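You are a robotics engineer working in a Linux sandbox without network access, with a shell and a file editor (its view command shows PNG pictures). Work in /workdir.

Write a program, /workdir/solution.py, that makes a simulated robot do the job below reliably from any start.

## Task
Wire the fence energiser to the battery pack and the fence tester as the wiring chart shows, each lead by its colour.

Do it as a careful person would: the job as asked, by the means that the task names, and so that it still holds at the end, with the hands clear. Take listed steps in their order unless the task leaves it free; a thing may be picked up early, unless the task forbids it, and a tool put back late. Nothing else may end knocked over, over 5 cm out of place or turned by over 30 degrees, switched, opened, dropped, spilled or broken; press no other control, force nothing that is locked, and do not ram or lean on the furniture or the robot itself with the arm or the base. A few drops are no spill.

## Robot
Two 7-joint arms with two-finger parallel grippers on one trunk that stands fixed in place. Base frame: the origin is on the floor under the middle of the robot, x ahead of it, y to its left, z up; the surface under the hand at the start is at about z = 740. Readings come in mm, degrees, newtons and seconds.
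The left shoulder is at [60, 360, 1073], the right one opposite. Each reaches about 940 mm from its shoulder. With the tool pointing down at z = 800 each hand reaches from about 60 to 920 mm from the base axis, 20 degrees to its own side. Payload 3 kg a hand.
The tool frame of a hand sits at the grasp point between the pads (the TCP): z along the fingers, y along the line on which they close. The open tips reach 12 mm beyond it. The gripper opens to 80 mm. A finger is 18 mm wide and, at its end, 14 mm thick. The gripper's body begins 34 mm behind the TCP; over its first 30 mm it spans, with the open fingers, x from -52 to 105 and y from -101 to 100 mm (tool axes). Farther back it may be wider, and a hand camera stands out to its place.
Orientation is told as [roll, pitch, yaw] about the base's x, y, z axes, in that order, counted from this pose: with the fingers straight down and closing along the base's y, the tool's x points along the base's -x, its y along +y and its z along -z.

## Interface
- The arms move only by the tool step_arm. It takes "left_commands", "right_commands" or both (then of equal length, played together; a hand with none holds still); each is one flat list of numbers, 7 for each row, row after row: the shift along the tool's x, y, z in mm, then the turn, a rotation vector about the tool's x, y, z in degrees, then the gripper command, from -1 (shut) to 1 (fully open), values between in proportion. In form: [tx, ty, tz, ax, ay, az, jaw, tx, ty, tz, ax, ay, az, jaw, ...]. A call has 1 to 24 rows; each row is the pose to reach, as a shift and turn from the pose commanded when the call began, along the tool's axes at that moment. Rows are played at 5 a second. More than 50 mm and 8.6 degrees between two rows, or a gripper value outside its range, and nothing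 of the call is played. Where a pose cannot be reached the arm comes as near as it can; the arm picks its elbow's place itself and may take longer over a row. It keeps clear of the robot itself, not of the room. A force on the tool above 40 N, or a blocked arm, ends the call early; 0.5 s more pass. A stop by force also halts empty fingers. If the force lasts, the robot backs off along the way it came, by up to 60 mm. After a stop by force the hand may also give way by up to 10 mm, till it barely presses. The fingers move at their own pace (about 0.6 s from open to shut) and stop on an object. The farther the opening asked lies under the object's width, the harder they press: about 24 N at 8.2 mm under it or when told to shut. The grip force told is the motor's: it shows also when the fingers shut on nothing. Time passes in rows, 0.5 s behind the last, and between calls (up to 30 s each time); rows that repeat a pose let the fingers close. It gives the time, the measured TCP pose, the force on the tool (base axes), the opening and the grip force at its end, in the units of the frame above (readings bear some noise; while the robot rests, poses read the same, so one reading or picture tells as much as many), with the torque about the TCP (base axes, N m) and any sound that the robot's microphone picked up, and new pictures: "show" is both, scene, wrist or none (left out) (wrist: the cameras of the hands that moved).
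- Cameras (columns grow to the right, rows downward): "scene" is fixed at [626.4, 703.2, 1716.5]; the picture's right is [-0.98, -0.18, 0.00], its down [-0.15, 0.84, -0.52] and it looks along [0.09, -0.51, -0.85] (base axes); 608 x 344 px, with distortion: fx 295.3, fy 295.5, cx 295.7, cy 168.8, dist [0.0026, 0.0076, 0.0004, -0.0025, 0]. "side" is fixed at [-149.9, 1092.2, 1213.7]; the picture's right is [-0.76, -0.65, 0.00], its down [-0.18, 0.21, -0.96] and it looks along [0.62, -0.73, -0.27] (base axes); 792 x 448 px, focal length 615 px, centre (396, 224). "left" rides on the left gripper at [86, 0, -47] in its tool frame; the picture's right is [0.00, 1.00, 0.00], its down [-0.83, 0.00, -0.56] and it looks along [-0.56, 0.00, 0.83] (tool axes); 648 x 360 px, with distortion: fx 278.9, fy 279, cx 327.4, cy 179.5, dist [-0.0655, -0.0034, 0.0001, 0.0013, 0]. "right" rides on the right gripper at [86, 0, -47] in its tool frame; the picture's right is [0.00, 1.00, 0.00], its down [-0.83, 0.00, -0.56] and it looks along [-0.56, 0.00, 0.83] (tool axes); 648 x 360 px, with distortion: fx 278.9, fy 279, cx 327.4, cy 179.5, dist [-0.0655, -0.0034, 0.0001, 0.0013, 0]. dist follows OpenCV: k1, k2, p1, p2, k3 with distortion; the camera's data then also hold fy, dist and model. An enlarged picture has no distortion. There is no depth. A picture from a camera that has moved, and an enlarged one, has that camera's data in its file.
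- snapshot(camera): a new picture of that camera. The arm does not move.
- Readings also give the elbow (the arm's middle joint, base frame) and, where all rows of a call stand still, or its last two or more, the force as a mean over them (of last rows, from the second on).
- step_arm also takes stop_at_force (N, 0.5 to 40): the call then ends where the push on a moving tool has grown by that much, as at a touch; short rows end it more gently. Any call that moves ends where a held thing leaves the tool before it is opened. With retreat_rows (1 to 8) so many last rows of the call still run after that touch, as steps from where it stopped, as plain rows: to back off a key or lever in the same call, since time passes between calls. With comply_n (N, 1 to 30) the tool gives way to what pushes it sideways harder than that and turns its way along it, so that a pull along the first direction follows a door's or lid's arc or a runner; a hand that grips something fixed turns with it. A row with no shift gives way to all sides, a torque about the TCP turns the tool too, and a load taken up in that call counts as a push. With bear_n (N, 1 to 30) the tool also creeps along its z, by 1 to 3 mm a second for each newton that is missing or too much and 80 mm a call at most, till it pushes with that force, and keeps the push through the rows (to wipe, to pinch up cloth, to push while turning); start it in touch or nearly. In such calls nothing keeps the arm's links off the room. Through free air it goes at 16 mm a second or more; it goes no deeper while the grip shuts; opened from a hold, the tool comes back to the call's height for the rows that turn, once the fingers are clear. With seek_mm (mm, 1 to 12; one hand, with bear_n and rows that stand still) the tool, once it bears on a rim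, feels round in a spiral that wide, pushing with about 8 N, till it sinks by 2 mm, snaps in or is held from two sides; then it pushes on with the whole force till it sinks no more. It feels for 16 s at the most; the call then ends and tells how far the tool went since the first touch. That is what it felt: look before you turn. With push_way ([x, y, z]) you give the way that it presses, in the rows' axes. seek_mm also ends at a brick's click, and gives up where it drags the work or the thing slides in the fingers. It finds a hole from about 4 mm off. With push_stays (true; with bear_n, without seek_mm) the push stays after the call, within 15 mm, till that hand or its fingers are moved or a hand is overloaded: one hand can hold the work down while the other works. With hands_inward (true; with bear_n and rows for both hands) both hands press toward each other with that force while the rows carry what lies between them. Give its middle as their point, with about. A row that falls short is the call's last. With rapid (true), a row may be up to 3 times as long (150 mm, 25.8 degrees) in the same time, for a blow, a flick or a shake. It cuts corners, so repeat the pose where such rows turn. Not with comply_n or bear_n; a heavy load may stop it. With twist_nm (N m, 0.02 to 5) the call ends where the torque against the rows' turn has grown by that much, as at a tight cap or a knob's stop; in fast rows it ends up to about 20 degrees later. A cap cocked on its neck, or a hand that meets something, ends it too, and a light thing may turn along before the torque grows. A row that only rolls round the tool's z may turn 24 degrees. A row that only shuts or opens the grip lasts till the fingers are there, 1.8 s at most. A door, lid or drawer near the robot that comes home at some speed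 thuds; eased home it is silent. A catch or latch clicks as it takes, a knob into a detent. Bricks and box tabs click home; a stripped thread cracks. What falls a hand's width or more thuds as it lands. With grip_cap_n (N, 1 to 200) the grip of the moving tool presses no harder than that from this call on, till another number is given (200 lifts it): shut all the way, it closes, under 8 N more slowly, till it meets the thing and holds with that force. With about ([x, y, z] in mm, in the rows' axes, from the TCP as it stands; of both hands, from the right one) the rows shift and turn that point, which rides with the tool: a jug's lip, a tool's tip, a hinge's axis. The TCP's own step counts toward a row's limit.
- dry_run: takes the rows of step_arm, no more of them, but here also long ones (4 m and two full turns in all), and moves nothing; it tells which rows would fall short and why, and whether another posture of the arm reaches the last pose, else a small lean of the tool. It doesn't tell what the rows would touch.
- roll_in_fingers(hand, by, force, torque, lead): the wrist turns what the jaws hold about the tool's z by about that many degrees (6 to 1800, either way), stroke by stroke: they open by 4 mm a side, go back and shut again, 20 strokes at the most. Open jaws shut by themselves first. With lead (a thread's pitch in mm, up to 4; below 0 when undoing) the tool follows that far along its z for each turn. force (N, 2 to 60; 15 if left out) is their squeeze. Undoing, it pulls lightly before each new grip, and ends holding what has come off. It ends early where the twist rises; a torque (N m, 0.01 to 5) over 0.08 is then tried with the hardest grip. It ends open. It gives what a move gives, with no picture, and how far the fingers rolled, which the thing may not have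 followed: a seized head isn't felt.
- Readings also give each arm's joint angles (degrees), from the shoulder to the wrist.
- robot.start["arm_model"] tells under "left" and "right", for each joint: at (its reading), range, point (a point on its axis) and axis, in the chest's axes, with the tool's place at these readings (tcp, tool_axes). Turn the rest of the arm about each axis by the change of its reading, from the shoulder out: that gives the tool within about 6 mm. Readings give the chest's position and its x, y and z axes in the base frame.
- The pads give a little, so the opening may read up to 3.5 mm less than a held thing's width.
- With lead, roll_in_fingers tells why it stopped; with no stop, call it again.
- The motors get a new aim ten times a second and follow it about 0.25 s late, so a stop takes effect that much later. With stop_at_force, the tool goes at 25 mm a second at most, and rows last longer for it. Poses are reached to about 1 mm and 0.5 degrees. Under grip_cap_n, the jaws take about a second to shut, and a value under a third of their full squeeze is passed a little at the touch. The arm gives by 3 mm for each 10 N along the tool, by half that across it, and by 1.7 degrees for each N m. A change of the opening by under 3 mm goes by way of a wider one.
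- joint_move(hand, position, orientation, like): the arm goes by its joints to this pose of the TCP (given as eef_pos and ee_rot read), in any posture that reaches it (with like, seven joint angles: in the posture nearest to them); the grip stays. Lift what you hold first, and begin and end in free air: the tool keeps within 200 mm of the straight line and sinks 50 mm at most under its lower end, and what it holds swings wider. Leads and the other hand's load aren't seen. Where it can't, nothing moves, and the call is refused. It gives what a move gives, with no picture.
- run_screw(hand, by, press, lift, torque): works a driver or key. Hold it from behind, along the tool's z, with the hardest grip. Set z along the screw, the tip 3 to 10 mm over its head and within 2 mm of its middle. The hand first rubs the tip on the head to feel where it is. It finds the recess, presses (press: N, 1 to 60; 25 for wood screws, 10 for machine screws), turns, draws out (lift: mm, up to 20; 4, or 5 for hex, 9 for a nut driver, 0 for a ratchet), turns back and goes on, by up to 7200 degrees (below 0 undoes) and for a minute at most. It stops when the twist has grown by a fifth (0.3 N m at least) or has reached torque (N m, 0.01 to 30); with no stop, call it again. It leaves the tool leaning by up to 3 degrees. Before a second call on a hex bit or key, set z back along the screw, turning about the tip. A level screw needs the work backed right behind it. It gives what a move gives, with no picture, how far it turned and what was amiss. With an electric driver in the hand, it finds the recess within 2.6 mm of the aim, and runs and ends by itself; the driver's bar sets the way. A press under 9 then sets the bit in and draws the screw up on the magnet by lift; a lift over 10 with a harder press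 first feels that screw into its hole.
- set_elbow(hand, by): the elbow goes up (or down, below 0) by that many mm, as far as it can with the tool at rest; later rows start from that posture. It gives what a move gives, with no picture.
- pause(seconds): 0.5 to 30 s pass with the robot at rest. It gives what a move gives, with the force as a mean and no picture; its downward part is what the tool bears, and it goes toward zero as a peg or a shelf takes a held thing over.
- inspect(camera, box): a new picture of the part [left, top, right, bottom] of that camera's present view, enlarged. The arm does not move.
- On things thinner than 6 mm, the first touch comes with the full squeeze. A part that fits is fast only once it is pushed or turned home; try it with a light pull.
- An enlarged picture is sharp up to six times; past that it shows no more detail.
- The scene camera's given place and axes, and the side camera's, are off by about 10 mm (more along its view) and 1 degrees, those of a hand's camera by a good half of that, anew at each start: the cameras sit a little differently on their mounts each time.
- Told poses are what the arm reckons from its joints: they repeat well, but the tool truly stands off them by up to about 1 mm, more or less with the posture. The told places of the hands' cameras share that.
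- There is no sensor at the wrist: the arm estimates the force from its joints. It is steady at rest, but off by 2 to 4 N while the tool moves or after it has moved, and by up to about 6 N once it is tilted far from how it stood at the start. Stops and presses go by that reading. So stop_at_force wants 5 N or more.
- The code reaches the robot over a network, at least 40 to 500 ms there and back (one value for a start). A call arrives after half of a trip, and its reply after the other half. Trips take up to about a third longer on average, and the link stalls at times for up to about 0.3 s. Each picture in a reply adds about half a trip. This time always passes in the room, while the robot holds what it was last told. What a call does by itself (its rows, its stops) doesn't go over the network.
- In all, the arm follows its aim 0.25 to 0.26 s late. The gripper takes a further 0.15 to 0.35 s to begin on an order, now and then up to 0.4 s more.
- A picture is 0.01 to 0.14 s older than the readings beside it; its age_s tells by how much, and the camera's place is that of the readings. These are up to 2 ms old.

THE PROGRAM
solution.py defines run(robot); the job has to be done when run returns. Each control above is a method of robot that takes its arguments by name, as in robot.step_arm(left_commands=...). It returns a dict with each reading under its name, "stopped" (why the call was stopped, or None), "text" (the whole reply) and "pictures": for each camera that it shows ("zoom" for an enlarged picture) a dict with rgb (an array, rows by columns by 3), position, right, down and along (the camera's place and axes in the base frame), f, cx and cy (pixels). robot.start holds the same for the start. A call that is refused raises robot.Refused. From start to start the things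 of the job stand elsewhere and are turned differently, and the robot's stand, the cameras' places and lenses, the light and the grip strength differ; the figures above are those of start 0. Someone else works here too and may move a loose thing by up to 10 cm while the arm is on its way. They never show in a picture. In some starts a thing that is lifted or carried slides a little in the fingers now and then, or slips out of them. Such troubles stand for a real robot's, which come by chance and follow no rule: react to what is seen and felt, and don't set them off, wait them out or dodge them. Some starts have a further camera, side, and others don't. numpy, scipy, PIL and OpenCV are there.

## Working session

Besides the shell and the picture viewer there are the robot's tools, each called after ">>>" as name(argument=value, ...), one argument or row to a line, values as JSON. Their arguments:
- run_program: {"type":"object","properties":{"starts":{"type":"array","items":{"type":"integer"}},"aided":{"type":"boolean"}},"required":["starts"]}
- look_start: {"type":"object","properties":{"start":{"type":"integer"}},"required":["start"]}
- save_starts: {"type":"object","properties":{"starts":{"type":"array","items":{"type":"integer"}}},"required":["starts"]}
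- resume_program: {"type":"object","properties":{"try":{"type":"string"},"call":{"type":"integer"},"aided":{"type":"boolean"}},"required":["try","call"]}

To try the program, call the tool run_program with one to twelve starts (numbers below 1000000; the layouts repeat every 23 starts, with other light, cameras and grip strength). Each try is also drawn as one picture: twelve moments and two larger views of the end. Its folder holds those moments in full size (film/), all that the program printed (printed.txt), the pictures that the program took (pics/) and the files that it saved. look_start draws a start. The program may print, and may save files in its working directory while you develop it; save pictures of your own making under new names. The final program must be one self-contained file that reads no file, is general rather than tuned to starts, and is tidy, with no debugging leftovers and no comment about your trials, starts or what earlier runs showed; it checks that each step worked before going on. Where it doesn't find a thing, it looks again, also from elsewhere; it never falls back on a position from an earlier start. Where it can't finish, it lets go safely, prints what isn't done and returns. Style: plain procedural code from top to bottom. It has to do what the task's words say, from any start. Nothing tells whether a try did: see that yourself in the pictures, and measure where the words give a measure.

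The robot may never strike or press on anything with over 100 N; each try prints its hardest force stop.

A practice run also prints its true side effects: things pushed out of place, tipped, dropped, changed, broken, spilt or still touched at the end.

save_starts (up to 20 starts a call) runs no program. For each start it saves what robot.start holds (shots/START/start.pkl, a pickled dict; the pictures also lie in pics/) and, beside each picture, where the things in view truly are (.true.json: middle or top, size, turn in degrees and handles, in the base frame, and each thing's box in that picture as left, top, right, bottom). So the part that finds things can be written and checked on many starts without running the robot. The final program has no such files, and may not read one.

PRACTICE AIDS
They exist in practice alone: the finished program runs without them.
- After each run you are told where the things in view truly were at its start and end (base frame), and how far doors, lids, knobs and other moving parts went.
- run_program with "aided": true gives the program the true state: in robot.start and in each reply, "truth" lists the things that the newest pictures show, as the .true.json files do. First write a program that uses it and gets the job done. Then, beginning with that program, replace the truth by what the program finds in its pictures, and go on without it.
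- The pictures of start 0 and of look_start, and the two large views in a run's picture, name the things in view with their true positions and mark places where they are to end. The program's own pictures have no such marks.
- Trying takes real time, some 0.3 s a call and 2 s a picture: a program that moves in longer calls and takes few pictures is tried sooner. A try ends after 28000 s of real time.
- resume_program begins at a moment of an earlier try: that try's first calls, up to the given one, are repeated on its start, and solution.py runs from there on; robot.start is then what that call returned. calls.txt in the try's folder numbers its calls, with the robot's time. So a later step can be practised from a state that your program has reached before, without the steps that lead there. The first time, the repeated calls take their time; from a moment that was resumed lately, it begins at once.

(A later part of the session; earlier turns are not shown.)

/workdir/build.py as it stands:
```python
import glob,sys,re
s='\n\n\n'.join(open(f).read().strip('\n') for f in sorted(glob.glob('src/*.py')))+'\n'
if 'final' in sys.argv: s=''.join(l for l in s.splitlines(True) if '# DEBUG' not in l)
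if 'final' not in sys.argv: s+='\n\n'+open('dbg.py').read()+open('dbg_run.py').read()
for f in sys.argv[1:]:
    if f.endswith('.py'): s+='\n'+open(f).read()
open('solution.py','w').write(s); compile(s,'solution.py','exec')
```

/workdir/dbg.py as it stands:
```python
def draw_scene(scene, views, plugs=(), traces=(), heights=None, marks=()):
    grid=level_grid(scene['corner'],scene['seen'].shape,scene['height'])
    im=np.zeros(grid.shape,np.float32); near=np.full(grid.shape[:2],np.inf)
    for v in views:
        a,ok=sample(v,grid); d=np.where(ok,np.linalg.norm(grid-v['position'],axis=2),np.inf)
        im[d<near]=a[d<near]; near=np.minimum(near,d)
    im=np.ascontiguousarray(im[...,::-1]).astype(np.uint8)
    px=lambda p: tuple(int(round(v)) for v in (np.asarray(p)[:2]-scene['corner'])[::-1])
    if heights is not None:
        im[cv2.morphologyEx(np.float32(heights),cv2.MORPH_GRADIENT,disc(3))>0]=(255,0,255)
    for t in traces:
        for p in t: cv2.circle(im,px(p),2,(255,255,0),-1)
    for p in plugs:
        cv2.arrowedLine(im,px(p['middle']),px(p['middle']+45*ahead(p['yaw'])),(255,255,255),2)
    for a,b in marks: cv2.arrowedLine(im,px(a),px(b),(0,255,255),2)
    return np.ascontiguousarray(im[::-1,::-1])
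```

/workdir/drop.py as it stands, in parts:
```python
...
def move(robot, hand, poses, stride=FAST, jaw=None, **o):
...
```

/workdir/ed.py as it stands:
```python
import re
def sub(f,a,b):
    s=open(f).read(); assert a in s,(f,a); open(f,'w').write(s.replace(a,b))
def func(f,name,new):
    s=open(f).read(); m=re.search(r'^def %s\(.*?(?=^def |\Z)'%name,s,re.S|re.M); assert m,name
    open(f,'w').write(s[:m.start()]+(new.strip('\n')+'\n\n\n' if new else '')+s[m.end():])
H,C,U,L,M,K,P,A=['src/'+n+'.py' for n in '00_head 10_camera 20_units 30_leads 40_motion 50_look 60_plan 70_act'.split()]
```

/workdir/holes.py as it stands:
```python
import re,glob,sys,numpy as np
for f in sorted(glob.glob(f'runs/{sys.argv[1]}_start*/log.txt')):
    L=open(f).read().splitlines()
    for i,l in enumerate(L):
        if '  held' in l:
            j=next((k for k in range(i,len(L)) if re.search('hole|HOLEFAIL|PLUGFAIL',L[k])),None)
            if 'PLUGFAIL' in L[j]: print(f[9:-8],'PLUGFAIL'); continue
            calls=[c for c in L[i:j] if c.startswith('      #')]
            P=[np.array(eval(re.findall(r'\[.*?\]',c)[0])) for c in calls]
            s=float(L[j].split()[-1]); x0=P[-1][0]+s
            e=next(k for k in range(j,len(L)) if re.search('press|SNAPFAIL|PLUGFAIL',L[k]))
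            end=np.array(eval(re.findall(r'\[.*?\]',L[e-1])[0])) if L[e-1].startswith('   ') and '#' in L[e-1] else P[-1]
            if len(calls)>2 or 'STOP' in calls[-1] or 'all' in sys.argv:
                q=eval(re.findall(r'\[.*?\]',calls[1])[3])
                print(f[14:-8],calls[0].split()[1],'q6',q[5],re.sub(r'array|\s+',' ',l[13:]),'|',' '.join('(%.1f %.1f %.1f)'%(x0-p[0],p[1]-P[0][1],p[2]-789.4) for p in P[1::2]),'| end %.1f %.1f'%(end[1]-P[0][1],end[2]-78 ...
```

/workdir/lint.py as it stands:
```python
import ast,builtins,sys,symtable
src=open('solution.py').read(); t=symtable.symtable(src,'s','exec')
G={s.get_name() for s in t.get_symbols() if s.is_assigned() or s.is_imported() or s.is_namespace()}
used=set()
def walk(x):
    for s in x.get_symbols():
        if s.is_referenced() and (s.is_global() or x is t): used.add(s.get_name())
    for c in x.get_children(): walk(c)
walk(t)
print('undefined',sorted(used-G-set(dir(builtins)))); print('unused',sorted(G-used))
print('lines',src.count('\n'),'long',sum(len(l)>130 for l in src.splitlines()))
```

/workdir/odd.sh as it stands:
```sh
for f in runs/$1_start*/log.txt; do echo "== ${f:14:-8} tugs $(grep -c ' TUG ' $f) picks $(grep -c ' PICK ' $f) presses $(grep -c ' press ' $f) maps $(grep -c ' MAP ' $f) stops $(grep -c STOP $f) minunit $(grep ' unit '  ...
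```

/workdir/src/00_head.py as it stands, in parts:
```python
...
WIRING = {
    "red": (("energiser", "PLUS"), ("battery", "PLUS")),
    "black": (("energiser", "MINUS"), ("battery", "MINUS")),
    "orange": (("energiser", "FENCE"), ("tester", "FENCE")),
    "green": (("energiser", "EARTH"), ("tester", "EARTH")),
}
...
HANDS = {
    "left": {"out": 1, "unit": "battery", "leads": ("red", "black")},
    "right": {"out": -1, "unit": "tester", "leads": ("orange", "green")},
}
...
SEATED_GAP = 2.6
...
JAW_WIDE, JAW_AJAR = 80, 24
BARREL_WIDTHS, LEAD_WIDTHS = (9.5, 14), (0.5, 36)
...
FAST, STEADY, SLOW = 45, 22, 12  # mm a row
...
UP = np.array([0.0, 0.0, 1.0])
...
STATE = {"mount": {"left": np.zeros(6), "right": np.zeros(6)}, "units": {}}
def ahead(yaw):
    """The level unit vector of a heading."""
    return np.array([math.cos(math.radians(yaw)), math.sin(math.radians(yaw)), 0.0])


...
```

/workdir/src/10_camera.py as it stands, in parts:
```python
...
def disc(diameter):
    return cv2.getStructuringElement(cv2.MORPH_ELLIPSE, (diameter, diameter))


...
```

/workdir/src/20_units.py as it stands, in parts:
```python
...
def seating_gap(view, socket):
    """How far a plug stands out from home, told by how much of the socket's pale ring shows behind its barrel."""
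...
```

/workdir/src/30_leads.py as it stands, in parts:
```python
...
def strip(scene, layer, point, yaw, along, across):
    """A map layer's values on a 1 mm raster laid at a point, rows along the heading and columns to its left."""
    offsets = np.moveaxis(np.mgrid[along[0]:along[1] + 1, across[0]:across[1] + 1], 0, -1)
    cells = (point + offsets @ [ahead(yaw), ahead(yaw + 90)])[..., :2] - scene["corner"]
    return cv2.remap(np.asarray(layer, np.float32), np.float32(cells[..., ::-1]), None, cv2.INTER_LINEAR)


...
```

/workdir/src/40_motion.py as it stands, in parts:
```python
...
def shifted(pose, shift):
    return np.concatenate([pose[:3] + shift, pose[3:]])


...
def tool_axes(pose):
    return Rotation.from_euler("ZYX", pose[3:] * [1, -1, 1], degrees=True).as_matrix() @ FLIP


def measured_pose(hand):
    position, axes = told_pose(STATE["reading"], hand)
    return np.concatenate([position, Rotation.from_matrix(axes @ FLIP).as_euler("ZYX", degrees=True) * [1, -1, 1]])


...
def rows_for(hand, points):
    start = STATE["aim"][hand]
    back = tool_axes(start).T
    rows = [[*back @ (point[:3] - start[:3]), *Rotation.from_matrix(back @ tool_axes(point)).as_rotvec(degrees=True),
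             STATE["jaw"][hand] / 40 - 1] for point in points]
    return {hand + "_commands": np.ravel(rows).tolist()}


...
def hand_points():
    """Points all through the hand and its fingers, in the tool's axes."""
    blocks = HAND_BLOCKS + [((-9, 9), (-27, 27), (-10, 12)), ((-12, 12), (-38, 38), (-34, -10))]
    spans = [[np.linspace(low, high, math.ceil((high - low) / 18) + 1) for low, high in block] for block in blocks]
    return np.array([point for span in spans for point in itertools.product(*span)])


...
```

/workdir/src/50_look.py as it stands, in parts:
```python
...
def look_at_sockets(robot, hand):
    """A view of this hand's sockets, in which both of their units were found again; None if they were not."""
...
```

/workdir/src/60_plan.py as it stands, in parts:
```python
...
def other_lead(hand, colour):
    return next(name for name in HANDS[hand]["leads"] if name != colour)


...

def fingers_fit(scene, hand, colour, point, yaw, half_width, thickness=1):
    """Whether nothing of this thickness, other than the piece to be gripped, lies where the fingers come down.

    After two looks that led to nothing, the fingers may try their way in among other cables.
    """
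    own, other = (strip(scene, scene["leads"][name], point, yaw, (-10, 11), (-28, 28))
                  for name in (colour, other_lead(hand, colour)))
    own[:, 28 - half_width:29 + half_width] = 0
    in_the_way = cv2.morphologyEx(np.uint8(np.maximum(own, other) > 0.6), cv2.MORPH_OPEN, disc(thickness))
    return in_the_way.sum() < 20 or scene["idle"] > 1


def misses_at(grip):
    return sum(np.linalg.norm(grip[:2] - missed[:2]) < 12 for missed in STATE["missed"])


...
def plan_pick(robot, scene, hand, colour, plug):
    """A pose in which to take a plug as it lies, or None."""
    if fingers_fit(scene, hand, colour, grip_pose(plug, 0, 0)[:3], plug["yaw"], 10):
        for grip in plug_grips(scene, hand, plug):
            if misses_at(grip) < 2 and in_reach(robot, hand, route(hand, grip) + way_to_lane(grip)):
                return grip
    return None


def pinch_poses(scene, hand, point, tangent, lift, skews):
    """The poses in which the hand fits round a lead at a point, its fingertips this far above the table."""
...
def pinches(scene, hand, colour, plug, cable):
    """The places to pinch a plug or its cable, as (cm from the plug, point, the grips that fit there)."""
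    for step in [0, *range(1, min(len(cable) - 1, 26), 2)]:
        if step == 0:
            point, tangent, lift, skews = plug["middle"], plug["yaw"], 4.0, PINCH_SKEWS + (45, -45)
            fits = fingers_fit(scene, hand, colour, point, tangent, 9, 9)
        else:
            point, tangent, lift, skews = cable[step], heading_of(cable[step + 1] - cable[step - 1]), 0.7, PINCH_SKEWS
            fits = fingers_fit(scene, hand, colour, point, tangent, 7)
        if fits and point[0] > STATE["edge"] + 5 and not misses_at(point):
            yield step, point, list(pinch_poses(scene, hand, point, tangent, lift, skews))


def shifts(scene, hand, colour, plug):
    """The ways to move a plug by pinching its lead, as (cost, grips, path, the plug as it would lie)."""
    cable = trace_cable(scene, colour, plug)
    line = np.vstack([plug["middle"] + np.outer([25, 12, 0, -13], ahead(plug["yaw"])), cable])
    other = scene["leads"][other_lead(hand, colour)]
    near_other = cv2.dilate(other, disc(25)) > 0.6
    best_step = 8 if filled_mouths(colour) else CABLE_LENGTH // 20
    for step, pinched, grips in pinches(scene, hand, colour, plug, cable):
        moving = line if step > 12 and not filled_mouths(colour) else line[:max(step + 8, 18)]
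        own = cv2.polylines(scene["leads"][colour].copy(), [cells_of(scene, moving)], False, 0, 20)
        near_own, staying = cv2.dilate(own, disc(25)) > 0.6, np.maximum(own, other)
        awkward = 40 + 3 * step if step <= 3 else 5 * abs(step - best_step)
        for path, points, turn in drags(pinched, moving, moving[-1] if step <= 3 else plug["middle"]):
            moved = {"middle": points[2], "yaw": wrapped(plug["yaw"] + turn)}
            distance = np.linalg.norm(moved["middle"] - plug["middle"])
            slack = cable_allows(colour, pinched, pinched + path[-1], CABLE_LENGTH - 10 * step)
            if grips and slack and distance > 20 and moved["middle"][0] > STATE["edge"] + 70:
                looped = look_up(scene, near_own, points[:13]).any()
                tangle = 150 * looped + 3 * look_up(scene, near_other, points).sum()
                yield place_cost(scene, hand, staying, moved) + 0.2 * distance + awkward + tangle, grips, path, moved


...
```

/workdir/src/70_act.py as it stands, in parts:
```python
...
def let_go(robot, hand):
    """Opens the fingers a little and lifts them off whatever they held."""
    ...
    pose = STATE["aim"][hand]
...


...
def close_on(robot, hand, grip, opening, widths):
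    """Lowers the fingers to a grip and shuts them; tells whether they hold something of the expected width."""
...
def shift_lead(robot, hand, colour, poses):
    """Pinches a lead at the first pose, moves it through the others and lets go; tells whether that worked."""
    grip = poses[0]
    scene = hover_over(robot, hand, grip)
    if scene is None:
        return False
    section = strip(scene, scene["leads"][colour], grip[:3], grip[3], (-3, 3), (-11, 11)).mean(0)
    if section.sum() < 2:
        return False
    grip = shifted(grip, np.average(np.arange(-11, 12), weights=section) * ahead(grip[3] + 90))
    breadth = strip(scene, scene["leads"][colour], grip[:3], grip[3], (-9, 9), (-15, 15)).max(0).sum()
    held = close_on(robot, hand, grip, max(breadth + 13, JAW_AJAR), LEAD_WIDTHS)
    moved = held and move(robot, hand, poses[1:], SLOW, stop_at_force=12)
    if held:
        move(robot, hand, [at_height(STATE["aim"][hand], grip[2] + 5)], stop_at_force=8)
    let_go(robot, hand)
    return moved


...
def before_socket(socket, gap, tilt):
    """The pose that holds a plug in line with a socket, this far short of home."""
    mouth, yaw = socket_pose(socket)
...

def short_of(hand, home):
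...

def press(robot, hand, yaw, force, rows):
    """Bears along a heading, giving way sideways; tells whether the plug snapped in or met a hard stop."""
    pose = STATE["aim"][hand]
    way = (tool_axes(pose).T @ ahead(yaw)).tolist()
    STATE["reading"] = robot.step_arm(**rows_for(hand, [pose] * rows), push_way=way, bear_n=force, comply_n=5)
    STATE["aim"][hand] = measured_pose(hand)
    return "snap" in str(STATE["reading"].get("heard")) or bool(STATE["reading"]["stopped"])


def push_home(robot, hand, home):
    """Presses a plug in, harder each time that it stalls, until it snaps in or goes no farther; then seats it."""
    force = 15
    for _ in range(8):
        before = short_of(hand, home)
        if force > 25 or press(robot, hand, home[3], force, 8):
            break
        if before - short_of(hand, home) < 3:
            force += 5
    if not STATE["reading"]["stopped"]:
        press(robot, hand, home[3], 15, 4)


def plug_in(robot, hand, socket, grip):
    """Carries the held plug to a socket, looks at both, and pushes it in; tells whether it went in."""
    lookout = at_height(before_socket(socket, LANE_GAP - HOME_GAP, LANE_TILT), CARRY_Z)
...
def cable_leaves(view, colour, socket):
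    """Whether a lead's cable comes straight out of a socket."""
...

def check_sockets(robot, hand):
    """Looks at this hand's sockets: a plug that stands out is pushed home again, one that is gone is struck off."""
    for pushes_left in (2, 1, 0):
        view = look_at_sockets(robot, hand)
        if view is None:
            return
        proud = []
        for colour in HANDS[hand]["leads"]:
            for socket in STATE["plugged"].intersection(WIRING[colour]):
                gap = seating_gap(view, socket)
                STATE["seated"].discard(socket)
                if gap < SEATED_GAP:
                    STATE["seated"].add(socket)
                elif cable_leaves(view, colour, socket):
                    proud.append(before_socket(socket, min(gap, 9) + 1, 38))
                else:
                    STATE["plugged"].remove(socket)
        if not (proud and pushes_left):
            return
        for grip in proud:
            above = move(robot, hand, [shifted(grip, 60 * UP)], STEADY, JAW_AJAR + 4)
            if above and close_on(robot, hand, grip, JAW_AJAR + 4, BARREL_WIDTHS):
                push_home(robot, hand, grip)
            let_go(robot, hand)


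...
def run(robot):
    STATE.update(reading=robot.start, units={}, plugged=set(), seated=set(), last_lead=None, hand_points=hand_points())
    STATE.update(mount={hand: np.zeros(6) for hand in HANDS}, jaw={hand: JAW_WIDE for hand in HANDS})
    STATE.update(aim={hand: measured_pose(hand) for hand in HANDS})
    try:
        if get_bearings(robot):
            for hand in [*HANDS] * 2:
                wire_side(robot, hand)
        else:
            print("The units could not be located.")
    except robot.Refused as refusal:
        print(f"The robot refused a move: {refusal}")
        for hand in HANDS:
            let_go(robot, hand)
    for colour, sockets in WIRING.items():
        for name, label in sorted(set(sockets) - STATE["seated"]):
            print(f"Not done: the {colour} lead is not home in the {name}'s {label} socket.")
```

```bash
cd /workdir && python build.py; bash odd.sh 016 110; python holes.py 016 | cut -c1-200 | awk -F'|' '{n=gsub(/\(/,"(",$2); if(n>1) print}'; grep -E "unit battery|TUG|PICK|DROP|PLUGGED" runs/016_start261/log.txt | head -44 | cut -c1-110
```

```text
== 248 tugs 2 picks 9 presses 8 maps 11 stops 0 minunit 0.59
  83.5 DROP left [662.6 412.9 816.    0.   30.    0. ] 0
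  87.4 PLUGFAIL ('energiser', 'MINUS')
== 250 tugs 5 picks 12 presses 8 maps 17 stops 4 minunit 0.63
 133.9 DROP left [676.7 173.2 807.2   0.   41.4   0. ] 0
 137.5   HOLEFAIL 43.3
 137.5 PLUGFAIL ('energiser', 'PLUS')
 267.9 DROP left [700.9 305.  789.4   0.   43.    0. ] 1
 271.7   HOLEFAIL 20.0
 271.7 PLUGFAIL ('battery', 'PLUS')
 522.7 DROP right [699.3  25.2 789.4  -0.4  35.    0. ] 4
 526.3   HOLEFAIL 20.0
 526.3 PLUGFAIL ('energiser', 'FENCE')
 810.5 DROP right [ 648.9 -142.5  816.    -2.2   30.     0. ] 7
 814.3 PLUGFAIL ('tester', 'EARTH')
== 252 tugs 5 picks 11 presses 8 maps 16 stops 2 minunit 0.61
 260.2 DROP left [656.5 166.7 816.    0.   30.    0. ] 2
 264.2 PLUGFAIL ('energiser', 'MINUS')
 335.8   SNAPFAIL 1.8
 343.0   GAP ('energiser', 'MINUS') 2.6
 383.4   GAP ('energiser', 'MINUS') 4.8
 604.8 DROP right [ 659.7 -206.1  796.   -30.    35.     0. ] 5
 608.9 PLUGFAIL ('tester', 'EARTH')
 685.1 DROP right [ 624.7 -173.2  816.   -36.1   40.2    0. ] 5
 689.4 PLUGFAIL ('tester', 'EARTH')
== 256 tugs 3 picks 11 presses 8 maps 14 stops 1 minunit 0.56
 135.2 DROP left [683.2 175.5 813.1   0.   47.8   0. ] 0
 139.0   HOLEFAIL 39.4
 139.0 PLUGFAIL ('energiser', 'PLUS')
 368.3 DROP left [655.3 333.5 816.   -0.1  30.    0. ] 3
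 372.0 PLUGFAIL ('battery', 'MINUS')
 582.3 DROP right [702.1  24.6 789.4  -0.4  35.    0. ] 6
 586.2   HOLEFAIL 20.0
 586.2 PLUGFAIL ('energiser', 'FENCE')
== 261 tugs 7 picks 11 presses 8 maps 21 stops 0 minunit 0.62
 431.1 DROP left [657.9 224.1 807.2  14.6  41.4   0. ] 3
 434.6   HOLEFAIL 42.2
 434.6 PLUGFAIL ('battery', 'MINUS')
 609.9 DROP right [ 616.7 -119.8  816.     0.    30.     0. ] 4
 613.5 PLUGFAIL ('energiser', 'EARTH')
 785.9 DROP right [ 626.5 -177.2  816.     9.6   33.     0. ] 6
 789.4 PLUGFAIL ('energiser', 'FENCE')
== 270 tugs 7 picks 11 presses 8 maps 19 stops 7 minunit 0.58
 266.2 DROP left [698.4 254.3 789.4  -0.4  35.    0. ] 3
 270.3   HOLEFAIL 20.0
 270.3 PLUGFAIL ('battery', 'MINUS')
 697.4   SNAPFAIL 4.3
 703.5   GAP ('tester', 'EARTH') 2.8
 799.1 DROP right [ 675.4 -134.4  816.   -39.    43.     0. ] 6
 803.2 PLUGFAIL ('energiser', 'FENCE')
 937.8 DROP right [686.6 -53.5 807.2   0.2  41.4   0. ] 7
 941.9   HOLEFAIL 33.3
 941.9 PLUGFAIL ('tester', 'FENCE')
250 l q6 -8  [25.5 0. ]   (11.2 -0.2 -0.2) (8.0 0.5 -2.4)   end -0.1 -1.6
250 r q6 35  [24.5 -0.5]   (11.8 -0.9 -1.0) (11.0 -1.0 -1.5) (13.1 -0.6 2.6) (8.0 -3.1 -0.7)   end -6.8 -0.3
252 l q6 11  [25. -1.]   (9.8 0.1 0.4) (11.3 0.3 -2.5) (8.0 0.1 1.4)   end 0.0 1.1
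256 r q6 34  [25. 1.]   (9.5 0.1 -0.2) (8.0 0.1 -0.7)   end 1.3 -0.6
270 r q6 31  [24. 0.]   (11.5 -0.5 0.3) (11.5 -0.6 -1.9) (9.0 -0.7 2.4) (11.4 -1.4 -0.7) (11.6 1.0 0.0) (11.8 -3.0 -2.2) (8.0 -0.5 2.6)   end -0.5 1.6
  27.0   unit battery [725.3 286.9] 1.5 0.85
  53.5   unit battery [725.3 286.6] 1.5 0.85
  64.5 TUG red [562.3 370.9 752.7 126.5   0. ] -> [484.7 390.9 768.7 126.5   0. ]
  97.5   unit battery [724.8 287. ] 1.5 0.85
 107.5 PICK red [667.6 369.5 755.9  -2.   35. ] skew 0.0
 138.8 PLUGGED ('energiser', 'PLUS')
 144.7   unit battery [725.2 287.1] 1.5 0.84
 154.6 PICK red [662.8 419.2 755.9  28.   35. ] skew -24.0
 174.3   unit battery [724.8 287. ] 1.5 0.82
 185.8 PLUGGED ('battery', 'PLUS')
 191.9   unit battery [725.2 287.1] 1.5 0.73
 206.4   unit battery [725.2 287.2] 1.5 0.72
 216.3 PICK black [913.4 495.3 755.9   0.   35. ] skew -24.0
 252.8 PLUGGED ('energiser', 'MINUS')
 260.2   unit battery [725.2 287.1] 1.1 0.71
 274.2   unit battery [725.2 287.2] 1.1 0.71
 287.6   unit battery [725.2 287.4] 1.1 0.72
 298.2 TUG black [628.  305.5 754.6  20.7  15. ] -> [592.7 345.5 770.6  20.7  15. ]
 324.1   unit battery [717.4 264.5] 14.6 0.74
 334.4 TUG black [610.5 315.6 754.6  38.4  15. ] -> [610.7 375.6 770.6  38.4  15. ]
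 361.2   unit battery [717.5 264.5] 14.6 0.74
 371.1 TUG black [631.1 351.7 754.6  35.8  15. ] -> [574.7 351.7 770.6  35.8  15. ]
 397.1   unit battery [717.8 264.8] 14.6 0.74
 406.8 PICK black [623.2 393.3 755.9  40.   35. ] skew -34.0
 427.7   unit battery [717.8 264.7] 14.6 0.7
 431.1 DROP left [657.9 224.1 807.2  14.6  41.4   0. ] 3
 439.9   unit battery [717.4 264.5] 14.6 0.74
 451.2 TUG black [674.8 230.9 758.9  13.   43. ] -> [664.7 210.9 774.9  13.   43. ]
 474.4   unit battery [717.4 264.6] 14.6 0.74
 485.5 PICK black [658.4 211.9 755.9   8.   35. ] skew 0.0
 505.3   unit battery [717.8 264.6] 14.6 0.71
 517.2 PLUGGED ('battery', 'MINUS')
 523.5   unit battery [717.8 264.7] 14.6 0.65
 543.7 TUG green [ 679.7 -158.5  754.6 -126.4  -15. ] -> [ 484.7  -98.5  770.6 -126.4  -15. ]
 592.3 PICK green [ 675.8 -119.9  755.9  -30.    35. ] skew 12.0
 609.9 DROP right [ 616.7 -119.8  816.     0.    30.     0. ] 4
 629.7 PICK green [623.9 -91.8 755.9 -18.   35. ] skew 0.0
 665.5 PLUGGED ('energiser', 'EARTH')
 682.1 TUG green [ 618.4 -208.6  758.9  -23.    30. ] -> [ 682.7 -108.6  774.9  -23.    30. ]
 719.5 PICK green [ 683.6 -101.7  755.9  -26.    43. ] skew 34.0
 753.5 PLUGGED ('tester', 'EARTH')
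 769.9 PICK orange [ 662.  -177.2  755.9   16.    35. ] skew 0.0
 785.9 DROP right [ 626.5 -177.2  816.     9.6   33.     0. ] 6
 805.6 PICK orange [ 638.6 -165.1  755.9   29.    35. ] skew 0.0
```

```bash
cd /workdir && awk '/ 31[0-9]\.[0-9]   held/,/ MAP /' runs/016_start252/log.txt | sed 's/ q \[.*\]//' | cut -c1-150 | head -50; grep -E "MINUS" runs/016_start252/log.txt | tail -12;  grep -B14 -A22 SNAPFAIL runs/016_start270/log.txt | sed 's/ q \[.*\]//' | cut -c1-150
```

```text
 264.2 PLUGFAIL ('energiser', 'MINUS')
 335.8 PLUGGED ('energiser', 'MINUS')
 343.0   GAP ('energiser', 'MINUS') 2.6
 383.4   GAP ('energiser', 'MINUS') 4.8
 407.5   gap ('energiser', 'MINUS') 0.5
 455.3 PLUGGED ('battery', 'MINUS')
 462.3   gap ('energiser', 'MINUS') 0.5
 462.3   gap ('battery', 'MINUS') 0.5
 918.2   gap ('energiser', 'MINUS') 0.5
 918.2   gap ('battery', 'MINUS') 0.5
      #267 r [709.5, -106.2, 791.8] [-0.2, 35.3, 179.9] F [0.7, -0.6, -1.2] w 11.7 STOP stopped in row 11 (right hand): the force on the tool changed 
      #268 r [699.7, -105.8, 789.9] [0.2, 34.8, -179.9] F [1.5, 1.0, -2.8] w 11.7   
      #269 r [707.1, -106.9, 788.7] [0.2, 34.8, -179.9] F [-0.4, 1.3, -1.5] w 11.7 STOP stopped in row 11 (right hand): the force on the tool changed 
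      #270 r [700.6, -108.7, 788.8] [0.2, 34.8, -179.9] F [1.5, 1.1, -3.1] w 11.7   
      #271 r [706.9, -104.5, 789.4] [0.2, 34.8, -179.9] F [-1.5, 0.4, -2.8] w 11.7 STOP stopped in row 10 (right hand): the force on the tool changed 
      #272 r [700.9, -104.4, 789.2] [-0.2, 35.4, 179.9] F [2.4, -0.3, -2.5] w 11.7   
      #273 r [706.7, -108.5, 787.2] [-0.2, 35.4, 179.9] F [0.4, 1.6, -4.8] w 11.7 STOP stopped in row 9 (right hand): the force on the tool changed by
      #274 r [700.6, -107.6, 787.0] [0.2, 34.8, -179.9] F [1.8, 1.7, -2.9] w 11.7   
      #275 r [710.5, -106.0, 792.0] [0.1, 34.8, -179.9] F [-4.1, 0.8, -0.6] w 11.7   
 688.1   hole 8.0
      #276 r [714.6, -106.6, 791.4] [0.2, 34.7, -179.9] F [-13.5, -2.3, -0.3] w 11.7   
      #277 r [715.6, -105.9, 791.2] [0.2, 34.5, -179.9] F [-19.8, -2.6, 0.4] w 11.7   
      #278 r [715.8, -106.0, 791.2] [0.2, 34.4, -179.9] F [-24.6, -3.9, 0.2] w 11.7   
      #279 r [715.9, -106.0, 791.0] [0.1, 34.6, -179.8] F [-15.4, -1.8, -0.6] w 11.7   
 697.4   SNAPFAIL 4.3
 697.4 PLUGGED ('tester', 'EARTH')
      #280 r [715.8, -106.1, 790.9] [0.2, 34.7, -179.8] F [0.6, 0.2, -2.0] w 23.7   
      #281 r [711.1, -107.7, 835.7] [0.2, 34.7, -179.8] F [0.2, -0.3, -2.5] w 23.7   
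      #282 r [610.3, -18.7, 850.5] [-0.3, 55.2, 179.6] F [2.0, 0.4, -1.6] w 80.1   
 703.5   unit energiser [744.5 100.3] -0.4 0.67
 703.5   unit tester [745.3 -79.6] 0.4 0.85
 703.5   gap ('energiser', 'EARTH') 0.8
 703.5   GAP ('tester', 'EARTH') 2.8
      #284 r [720.1, -106.1, 849.6] [-0.4, 38.2, -180.0] F [1.7, -0.2, -3.2] w 28.1   
      #285 r [719.3, -105.4, 789.8] [-0.3, 38.2, -179.9] F [-0.1, 1.0, -2.4] w 28.1   
      #286 r [719.4, -105.3, 789.8] [-0.4, 38.2, -179.9] F [-0.5, 1.6, -2.1] w 11.7   
      #287 r [726.0, -105.4, 790.4] [-0.2, 37.4, -180.0] F [-12.4, -2.7, 1.6] w 11.7  HEARD snap 
      #288 r [726.1, -105.3, 790.4] [0.1, 37.2, -179.9] F [-12.2, -3.1, 0.7] w 11.7   
 720.9   press -6.4
      #289 r [726.0, -105.4, 790.5] [0.1, 37.2, -179.8] F [0.8, -0.8, -3.0] w 23.7   
      #290 r [719.6, -105.8, 834.8] [0.3, 37.7, -179.7] F [-0.5, 0.5, -0.7] w 23.7   
      #291 r [609.9, -20.0, 850.4] [-0.5, 54.9, 179.7] F [0.1, 1.0, -3.1] w 80.1   
 727.6   unit energiser [744.5 100.3] -0.4 0.69
 727.6   unit tester [745.3 -79.6] 0.4 0.84
 727.6   gap ('energiser', 'EARTH') 0.9
 727.6   gap ('tester', 'EARTH') 1.0
      #293 r [594.7, -190.3, 990.0] [-0.2, 35.1, 160.1] F [0.4, 0.3, -2.8] w 80.1   
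```

```bash
cd /workdir && grep -B14 -A36 SNAPFAIL runs/016_start252/log.txt | grep -v " unit \|PLUS" | sed 's/ q \[.*\]//' | cut -c1-110
```

```text
 305.8   held [25. -1.]
      #117 l [701.6, 126.4, 789.4] [0.0, 35.0, 179.9] F [2.5, 3.0, -0.8] w 12.0   
      #118 l [710.6, 126.5, 789.8] [0.0, 35.1, 179.9] F [1.3, 2.1, -1.0] w 12.0 STOP stopped in row 12 (left h
      #119 l [701.6, 126.5, 789.4] [0.0, 35.0, 179.9] F [3.1, 1.9, -2.2] w 12.0   
      #120 l [709.1, 126.7, 786.9] [0.0, 35.0, 179.9] F [0.1, 2.2, -1.6] w 12.0 STOP stopped in row 11 (left h
      #121 l [702.0, 126.4, 788.3] [0.0, 35.0, 179.9] F [2.2, 2.3, -2.4] w 12.0   
      #122 l [712.4, 126.5, 790.8] [-0.1, 34.8, -179.6] F [-2.2, 4.1, -2.3] w 12.0   
 324.3   hole 8.0
      #123 l [717.5, 126.6, 790.5] [0.0, 34.6, -179.7] F [-13.7, 5.2, -0.6] w 12.0   
      #124 l [717.7, 126.7, 790.5] [0.0, 34.6, -179.8] F [-14.5, 4.2, -0.6] w 12.0   
      #125 l [719.6, 126.4, 790.6] [0.0, 34.5, -179.9] F [-18.4, 4.1, -0.2] w 12.0   
      #126 l [720.0, 126.4, 790.6] [0.1, 34.4, -179.9] F [-24.8, 4.3, 0.5] w 12.0   
      #127 l [720.0, 126.4, 790.5] [0.0, 34.6, -179.9] F [-17.7, 3.7, -0.4] w 12.0   
 335.8   SNAPFAIL 1.8
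 335.8 PLUGGED ('energiser', 'MINUS')
      #128 l [720.0, 126.4, 790.4] [0.0, 34.7, -179.9] F [1.3, 3.3, -1.5] w 24.0   
      #129 l [715.3, 128.8, 836.6] [0.0, 34.7, -179.9] F [2.3, 3.6, -2.0] w 24.0   
      #130 l [606.7, 218.3, 849.4] [0.3, 55.2, -179.9] F [2.9, 4.0, -1.2] w 80.0   
 343.0   GAP ('energiser', 'MINUS') 2.6
      #132 l [596.7, 388.1, 989.8] [0.1, 35.1, -159.8] F [0.6, 2.6, -1.7] w 80.0   
      #134 l [597.2, 387.1, 990.4] [0.1, 35.0, -159.8] F [1.1, 2.6, -1.9] w 80.0   
      #135 l [787.2, 418.3, 955.2] [-0.2, 31.9, -160.2] F [0.1, 2.0, -1.2] w 80.0   
 355.4 MAP 6 left black [709.8 412.4] 50 0.85
predicted 39 {'middle': array([681.6, 393. , 745.5]), 'yaw': 31.400519813255386}
 355.4 TUG black [658.2 355.3 755.6  42.3  43. ] -> [614.5 355.3 771.6  42.3  43. ]
      #138 l [658.2, 355.0, 889.6] [-0.1, 42.9, -137.8] F [-0.6, 3.5, 0.2] w 35.6   
      #139 l [658.4, 355.7, 800.5] [-0.1, 42.9, -137.8] F [1.7, 2.7, -1.9] w 35.6   
      #141 l [658.3, 355.2, 755.8] [-0.1, 42.9, -137.8] F [0.1, 4.0, -0.7] w 23.6   
      #142 l [658.3, 355.2, 755.9] [-0.1, 42.9, -137.8] F [0.0, 3.8, -1.0] w 2.4   
      #143 l [614.8, 354.9, 771.7] [-0.1, 42.9, -137.8] F [1.8, 4.0, -2.4] w 2.4   
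      #144 l [614.3, 355.5, 760.7] [-0.1, 42.9, -137.8] F [1.1, 3.1, -0.7] w 2.4   
      #145 l [614.2, 355.5, 760.7] [-0.1, 42.9, -137.8] F [1.3, 3.2, -0.9] w 23.6   
      #146 l [605.3, 346.9, 805.6] [-0.1, 42.9, -137.8] F [0.8, 3.1, -3.0] w 23.6   
      #147 l [606.0, 217.0, 849.6] [0.0, 55.0, -179.9] F [1.3, 3.8, 0.1] w 80.0   
 383.4   GAP ('energiser', 'MINUS') 4.8
      #149 l [719.2, 124.7, 849.5] [0.0, 38.1, 179.9] F [0.3, 3.3, -1.6] w 27.6   
      #150 l [719.2, 124.9, 789.9] [0.0, 38.2, 179.9] F [1.3, 1.8, -0.6] w 27.6   
      #151 l [719.1, 125.4, 789.8] [-0.1, 38.2, 179.9] F [0.9, 3.5, -0.6] w 12.0   
      #152 l [723.4, 125.7, 789.7] [0.0, 37.8, 179.8] F [-14.7, 5.9, 1.6] w 12.0  HEARD snap 
      #153 l [723.6, 126.0, 789.9] [0.1, 37.4, 179.7] F [-15.6, 5.5, 2.1] w 12.0   
 400.5   press -3.8
      #154 l [723.6, 126.1, 790.0] [0.1, 37.3, 179.7] F [0.7, 2.1, -0.9] w 24.0   
```

```bash
cd /workdir && grep -hiE "  gap " runs/01[56]*/log.txt | awk '{printf "%.1f\n", int($NF*5+100.5)/5-20}' | sort -n | uniq -c | tr -s ' \n' ' '; cat > e6.py <<'E'
from ed import *
func(P,'fingers_fit','''
def fingers_fit(scene, hand, colour, point, yaw, half_width, thickness=1):
    """Whether nothing of this thickness, other than the piece to be gripped, lies where the fingers come down."""
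    own, other = (strip(scene, scene["leads"][name], point, yaw, (-10, 11), (-28, 28))
                  for name in (colour, other_lead(hand, colour)))
    own[:, 28 - half_width:29 + half_width] = 0
    return cv2.morphologyEx(np.uint8(np.maximum(own, other) > 0.6), cv2.MORPH_OPEN, disc(thickness)).sum() < 20
''')
sub(P,'''    """A pose in which to take a plug as it lies, or None."""
    if fingers_fit(scene''','''    """A pose in which to take a plug as it lies, or None. One among cables is tried only when little else is left."""
    if scene["idle"] > 1 or fingers_fit(scene''')
sub(P,'''as (cm from the plug, point, the grips that fit there)."""''','''as (cm from the plug, point, grips, whether the fingers fit)."""''')
sub(P,'''        if fits and point[0] > STATE["edge"] + 5 and not misses_at(point):
            yield step, point, list(pinch_poses(scene, hand, point, tangent, lift, skews))''',
'''        if point[0] > STATE["edge"] + 5 and not misses_at(point):
            yield step, point, list(pinch_poses(scene, hand, point, tangent, lift, skews)), fits''')
sub(P,"for step, pinched, grips in pinches","for step, pinched, grips, fits in pinches")
sub(P,"awkward = 40 + 3 * step if step <= 3 else 5 * abs(step - best_step)","awkward = (40 + 3 * step if step <= 3 else 5 * abs(step - best_step)) + (0 if fits else 300)")
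sub(A,"SLOW, stop_at_force=12)","SLOW, stop_at_force=7)")
func(A,'press','''
def press(robot, hand, yaw, force, rows):
    """Bears along a heading, giving way sideways; tells whether a plug was heard to snap in."""
    pose = STATE["aim"][hand]
    way = (tool_axes(pose).T @ ahead(yaw)).tolist()
    STATE["reading"] = robot.step_arm(**rows_for(hand, [pose] * rows), push_way=way, bear_n=force, comply_n=5)
    STATE["aim"][hand] = measured_pose(hand)
    return "snap" in str(STATE["reading"].get("heard"))
''')
func(A,'push_home','''
def push_home(robot, hand, home):
    """Presses a plug in, harder each time that it stalls, and seats it once it snaps; tells whether it did snap."""
    force = 15
    for _ in range(8):
        before = short_of(hand, home)
        if press(robot, hand, home[3], force, 8):
            press(robot, hand, home[3], 15, 4)
            return True
        if before - short_of(hand, home) < 3:
            force += 5
        if force > 25 or STATE["reading"]["stopped"]:
            break
    return False
''')
sub(A,'''    push_home(robot, hand, home)
    return True
''','''    if not push_home(robot, hand, home):
        STATE["silent"].add(socket)
    return True
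''')
func(A,'check_sockets','''
def proud_plugs(view, hand):
    """Notes which plugs are home and strikes off those that are gone; gives grips on those that need another push.

    A plug needs one if it stands out, or if it went in without a snap.
    """
    grips = []
    for colour in HANDS[hand]["leads"]:
        for socket in STATE["plugged"].intersection(WIRING[colour]):
            gap = seating_gap(view, socket)
            STATE["seated"].discard(socket)
            if gap < SEATED_GAP and socket not in STATE["silent"]:
                STATE["seated"].add(socket)
            elif gap < SEATED_GAP or cable_leaves(view, colour, socket):
                grips.append(before_socket(socket, min(gap, 9) + 1, 38))
            else:
                STATE["plugged"].remove(socket)
            STATE["silent"].discard(socket)
    return grips


def check_sockets(robot, hand):
    """Looks at this hand's sockets, and pushes home with a fresh grip each plug that needs it."""
    for pushes_left in (2, 1, 0):
        view = look_at_sockets(robot, hand)
        grips = proud_plugs(view, hand) if view else []
        if not (grips and pushes_left):
            return
        for grip in grips:
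            above = move(robot, hand, [shifted(grip, 60 * UP)], STEADY, JAW_AJAR + 4)
            if above and close_on(robot, hand, grip, JAW_AJAR + 4, BARREL_WIDTHS):
                push_home(robot, hand, grip)
            let_go(robot, hand)
''')
sub(A,'''    STATE.update(reading=robot.start, units={}, plugged=set(), seated=set(), last_lead=None, hand_points=hand_points())
''','''    STATE.update(reading=robot.start, units={}, hand_points=hand_points())
    STATE.update(plugged=set(), seated=set(), silent=set(), last_lead=None)
''')
E
python e6.py; python build.py; python lint.py; python t9.py 016:261:5,6/1,7/2 | cut -c1-80; grep " MAP " runs/016_start261/log.txt | sed -n 5,7p; cat src/*.py | awk 'length>120'
```

```text
 25 0.0 71 0.2 161 0.4 152 0.6 114 0.8 67 1.0 26 1.2 3 1.4 1 2.6 1 2.8 1 4.8 undefined []
unused ['time']
lines 1217 long 13
016:261:5,6/1,7/2 5 none 0.5
016:261:5,6/1,7/2 6/1 none 1.1
016:261:5,6/1,7/2 7/2 tug black  266 142 0 1.3
 216.3 MAP 5 left black [919.8 498.2] 24 0.58 | black [892.3 562.3] 28 0.60
 270.4 MAP 6 left black [690.4 350.4] 44 0.79
 284.0 MAP 7 left black [690.5 351.3] 44 0.78
LEAD_TINTS = {"red": (0.8, -0.22, -0.6), "black": (-0.12, -0.28, -0.75), "orange": (0.44, 0.4, -0.13), "green": (-0.85, 0.24, 0.0)}
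               ((75, 108), (-13, 13), (-85, -50)), ((-45, 45), (-93, 93), (-130, -100)), ((-50, 50), (-50, 50), (-220, -130))]
        "lens": np.array([[picture["f"], 0, picture["cx"] - 0.5], [0, picture.get("fy", picture["f"]), picture["cy"] - 0.5], [0, 0, 1]]),
    return view["position"] + view["axes"] @ mount[:3], view["axes"] @ Rotation.from_rotvec(mount[3:], degrees=True).as_matrix()
    flat = cv2.undistortPointsIter(np.asarray(pixels, float).reshape(-1, 1, 2), view["lens"], view["dist"], None, None, stop)
        for row, column in itertools.product(range(edge, grid.shape[0] - edge, 10), range(edge, grid.shape[1] - edge, 10)):
                shift = [i - reach + peak_offset(score[i - 1:i + 2, j]), j - reach + peak_offset(score[i, j - 1:j + 2]), 0]
        gaps = [(on_level(a, at_a, TABLE_Z) - on_level(b, at_b, TABLE_Z))[:, :2].ravel() for a, at_a, b, at_b in matches]
    return cv2.resize(cv2.GaussianBlur(image, (0, 0), 1.0), None, fx=1 / pitch, fy=1 / pitch, interpolation=cv2.INTER_AREA)
    return score[best], middle + (best - reach + np.clip(peak_offset(score[best - 1:best + 2]), -1, 1)) * pitch * ahead(yaw + 90), yaw
    fits = [match_face(view, coarse, 4, near + [shift, 0, 0], yaw + turn, 32) for shift in range(-120, 121, 3) for turn in range(-24, 25, 3)]
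    return np.array([unit["middle"] + back * ahead(unit["yaw"]) + left * ahead(unit["yaw"] + 90) for back, left in outline])
    return unit["middle"] + UNITS[name]["sockets"][label] * ahead(unit["yaw"] + 90) + (SOCKET_Z - TABLE_Z) * UP, unit["yaw"]
        score, cell, yaw = max((match_plug(evidence, template, cell, yaw) for yaw in range(-180, 180, 8)), key=lambda fit: fit[0])
        score, cell, yaw = max((match_plug(evidence, template, cell, yaw + turn) for turn in range(-7, 8)), key=lambda fit: fit[0])
    """Points 10 mm apart along a plug's cable, from its taper on and under other leads, as far as it can be followed."""
    """Goes to a pose by the joints, into the posture with the elbow out; the hand stays where it is if that is refused."""
    """Brings a unit's place up to date; tells whether the view showed it. A poorer match will do where it last stood."""
    """A map of this hand's side of the table with its obstacles, from a new place after each look that led to nothing."""
        if end[0] < STATE["edge"] - 10 or np.linalg.norm(end - mouth) > max(0.85 * spare, np.linalg.norm(start - mouth)):
    hidden = (cv2.dilate(scene["leads"][other_lead(hand, colour)], disc(9)) > 0.6) & (cv2.dilate(scene["leads"][colour], disc(3)) < 0.3)
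            leads.append(((not mouths, colour != STATE["last_lead"], buried, middle @ [0.5, HANDS[hand]["out"], 0]), colour, plugs))
    if not (travel(robot, hand, at_height(grip, TABLE_Z + 150), JAW_AJAR + 12) and move(robot, hand, [hover], stop_at_force=12)):
```

```bash
cd /workdir && cat > second.py <<'E'
import re,glob,sys
for f in sorted(glob.glob('runs/01[2-9]_start*/log.txt'),key=lambda f:int(f[14:-8])%23):
    L=[l for l in open(f).read().splitlines() if not l.startswith('      #')]
    try:
        r=next(i for i,l in enumerate(L) if "PLUGGED ('battery', 'PLUS')" in l); b=next(i for i,l in enumerate(L) if "PLUGGED ('energiser', 'MINUS')" in l)
    except StopIteration: continue
    if b<r: continue
    e=next((i for i,l in enumerate(L) if "PLUGGED ('battery', 'MINUS')" in l),None)
    before=[l for l in L[:b] if ' MAP ' in l][-1]; after=[l for l in L[b:] if ' MAP ' in l][0]
    cl=lambda l: re.sub(r'black|\.\d* ?(?=[ \]\d])| 0\.\d\d','',l.split('left')[-1].replace('. ','.0 ').replace('.0  ','.0 '))
    g=lambda l: [tuple(round(float(v)) for v in m) for m in re.findall(r'black \[\s*(\S+)\s+(\S+?)\s*\] (\S+)',l)]
    face=re.findall(r'\[(.*?)\]',[l for l in L[:b] if 'unit battery' in l][-1])[0]
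    print(int(f[14:-8])%23,f[5:8],face,g(before),'->',g(after),'maps',sum(' MAP ' in l for l in L[b:e]) if e else 'FAIL','tugs',sum(' TUG ' in l for l in L[b:e]) if e else '')
E
python second.py
```

```text
0 015 745.1 278.9 [(673, 492, -37), (715, 546, -37)] -> [(668, 426, 64)] maps 1 tugs 0
1 015 744.9 329.3 [(644, 452, -11), (692, 555, -5)] -> [(655, 467, 60)] maps 1 tugs 0
2 015 741.5 283.8 [(885, 526, 17), (864, 591, 19)] -> [(667, 353, 37)] maps 1 tugs 0
2 013 741.  282.5 [(886, 525, 18), (865, 590, 19)] -> [(666, 358, 40)] maps 1 tugs 0
2 012 744.4 283.8 [(885, 525, 18), (865, 590, 18)] -> [(668, 354, 36)] maps 1 tugs 0
3 015 745.4 279.9 [(682, 486, -24), (708, 548, -24)] -> [(656, 366, 46)] maps 1 tugs 0
3 016 746.  280.3 [(683, 486, -22), (708, 549, -22)] -> [(656, 358, 44)] maps 2 tugs 0
5 015 744.  281.3 [(749, 494, -15), (759, 562, -13)] -> [(673, 357, 41)] maps 1 tugs 0
6 012 731.9 282.2 [(675, 504, -48), (665, 560, -12)] -> [(664, 490, 69)] maps 1 tugs 0
7 012 744.3 285.1 [(692, 423, -41), (702, 497, 10)] -> [(589, 311, 91)] maps 2 tugs 1
7 014 740.8 282.2 [(686, 437, 10)] -> [(683, 288, 24)] maps 3 tugs 2
8 012 727.4 288.  [(921, 499, 25), (892, 560, 25)] -> [(697, 357, 44)] maps FAIL tugs 
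8 014 725.3 287.7 [(921, 501, 25), (892, 563, 28)] -> [(691, 351, 44)] maps 4 tugs 1
8 013 725.5 286.1 [(921, 499, 26), (892, 560, 25)] -> [(696, 359, 45)] maps FAIL tugs 
8 016 725.2 287.2 [(920, 498, 24), (892, 562, 28)] -> [(690, 350, 44)] maps 8 tugs 4
9 012 746.5 278.9 [(701, 431, -12), (694, 508, -12)] -> [(664, 416, 61)] maps 1 tugs 0
9 015 746.  280.2 [(696, 434, -12), (688, 512, -12)] -> [(659, 418, 64)] maps 1 tugs 0
9 013 745.8 278.4 [(684, 419, -2), (675, 496, -1)] -> [(655, 419, 67)] maps 1 tugs 0
11 015 746.2 278.9 [(689, 481, -24), (718, 542, -24)] -> [(659, 355, 44)] maps 1 tugs 0
11 012 745.8 281.6 [(686, 481, -28), (716, 542, -28)] -> [(670, 416, 61)] maps 1 tugs 0
13 015 745.3 278.7 [(826, 512, -5), (831, 580, -4)] -> [(665, 353, 43)] maps 1 tugs 0
13 012 746.2 280.1 [(826, 513, -5), (831, 581, -4)] -> [(666, 354, 40)] maps 1 tugs 0
14 014 712.6 380.7 [(679, 459, 32), (634, 524, 21)] -> [(623, 513, 64)] maps 1 tugs 0
14 013 712.9 382.1 [(652, 313, 35), (595, 402, 44)] -> [(590, 408, 50)] maps FAIL tugs 
15 015 745.4 330.3 [(720, 581, -22), (745, 644, -24)] -> [(662, 404, 43)] maps 1 tugs 0
15 012 745.8 330.6 [(721, 581, -22), (746, 644, -22)] -> [(676, 462, 59)] maps 1 tugs 0
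15 013 745.1 330.3 [(721, 581, -22), (746, 644, -22)] -> [(675, 464, 60)] maps 1 tugs 0
16 012 745.2 280.2 [(673, 536, -24), (658, 609, -28)] -> [(640, 359, 53)] maps 1 tugs 0
17 016 745.  280.7 [(716, 512, -11), (726, 578, -11)] -> [(664, 415, 61)] maps 3 tugs 1
17 013 745.4 279.7 [(716, 512, -11), (727, 578, -11)] -> [(664, 417, 62)] maps 1 tugs 0
17 014 745.1 281.2 [(716, 513, -11), (726, 580, -11)] -> [(665, 419, 64)] maps 1 tugs 0
19 013 739.2 286.2 [(654, 535, 12), (693, 599, 8)] -> [(648, 404, 60)] maps 4 tugs 1
19 014 739.5 286.8 [(654, 534, 10), (684, 587, 0)] -> [(639, 366, 52)] maps 1 tugs 0
20 013 745.7 279.6 [(858, 484, -20), (883, 548, -20)] -> [(685, 349, 36)] maps 1 tugs 0
20 016 743.5 277.8 [(857, 484, -21), (881, 548, -20)] -> [(688, 350, 36)] maps 1 tugs 0
21 013 729.7 282.  [(662, 547, -2), (690, 600, -4)] -> [(623, 404, 60)] maps 1 tugs 0
21 014 730.2 283.4 [(666, 483, -5), (723, 570, -4)] -> [(633, 342, 29)] maps 1 tugs 0
22 016 731.8 280.2 [(668, 159, -32), (734, 450, 45)] -> [(710, 412, 50)] maps 2 tugs 1
```

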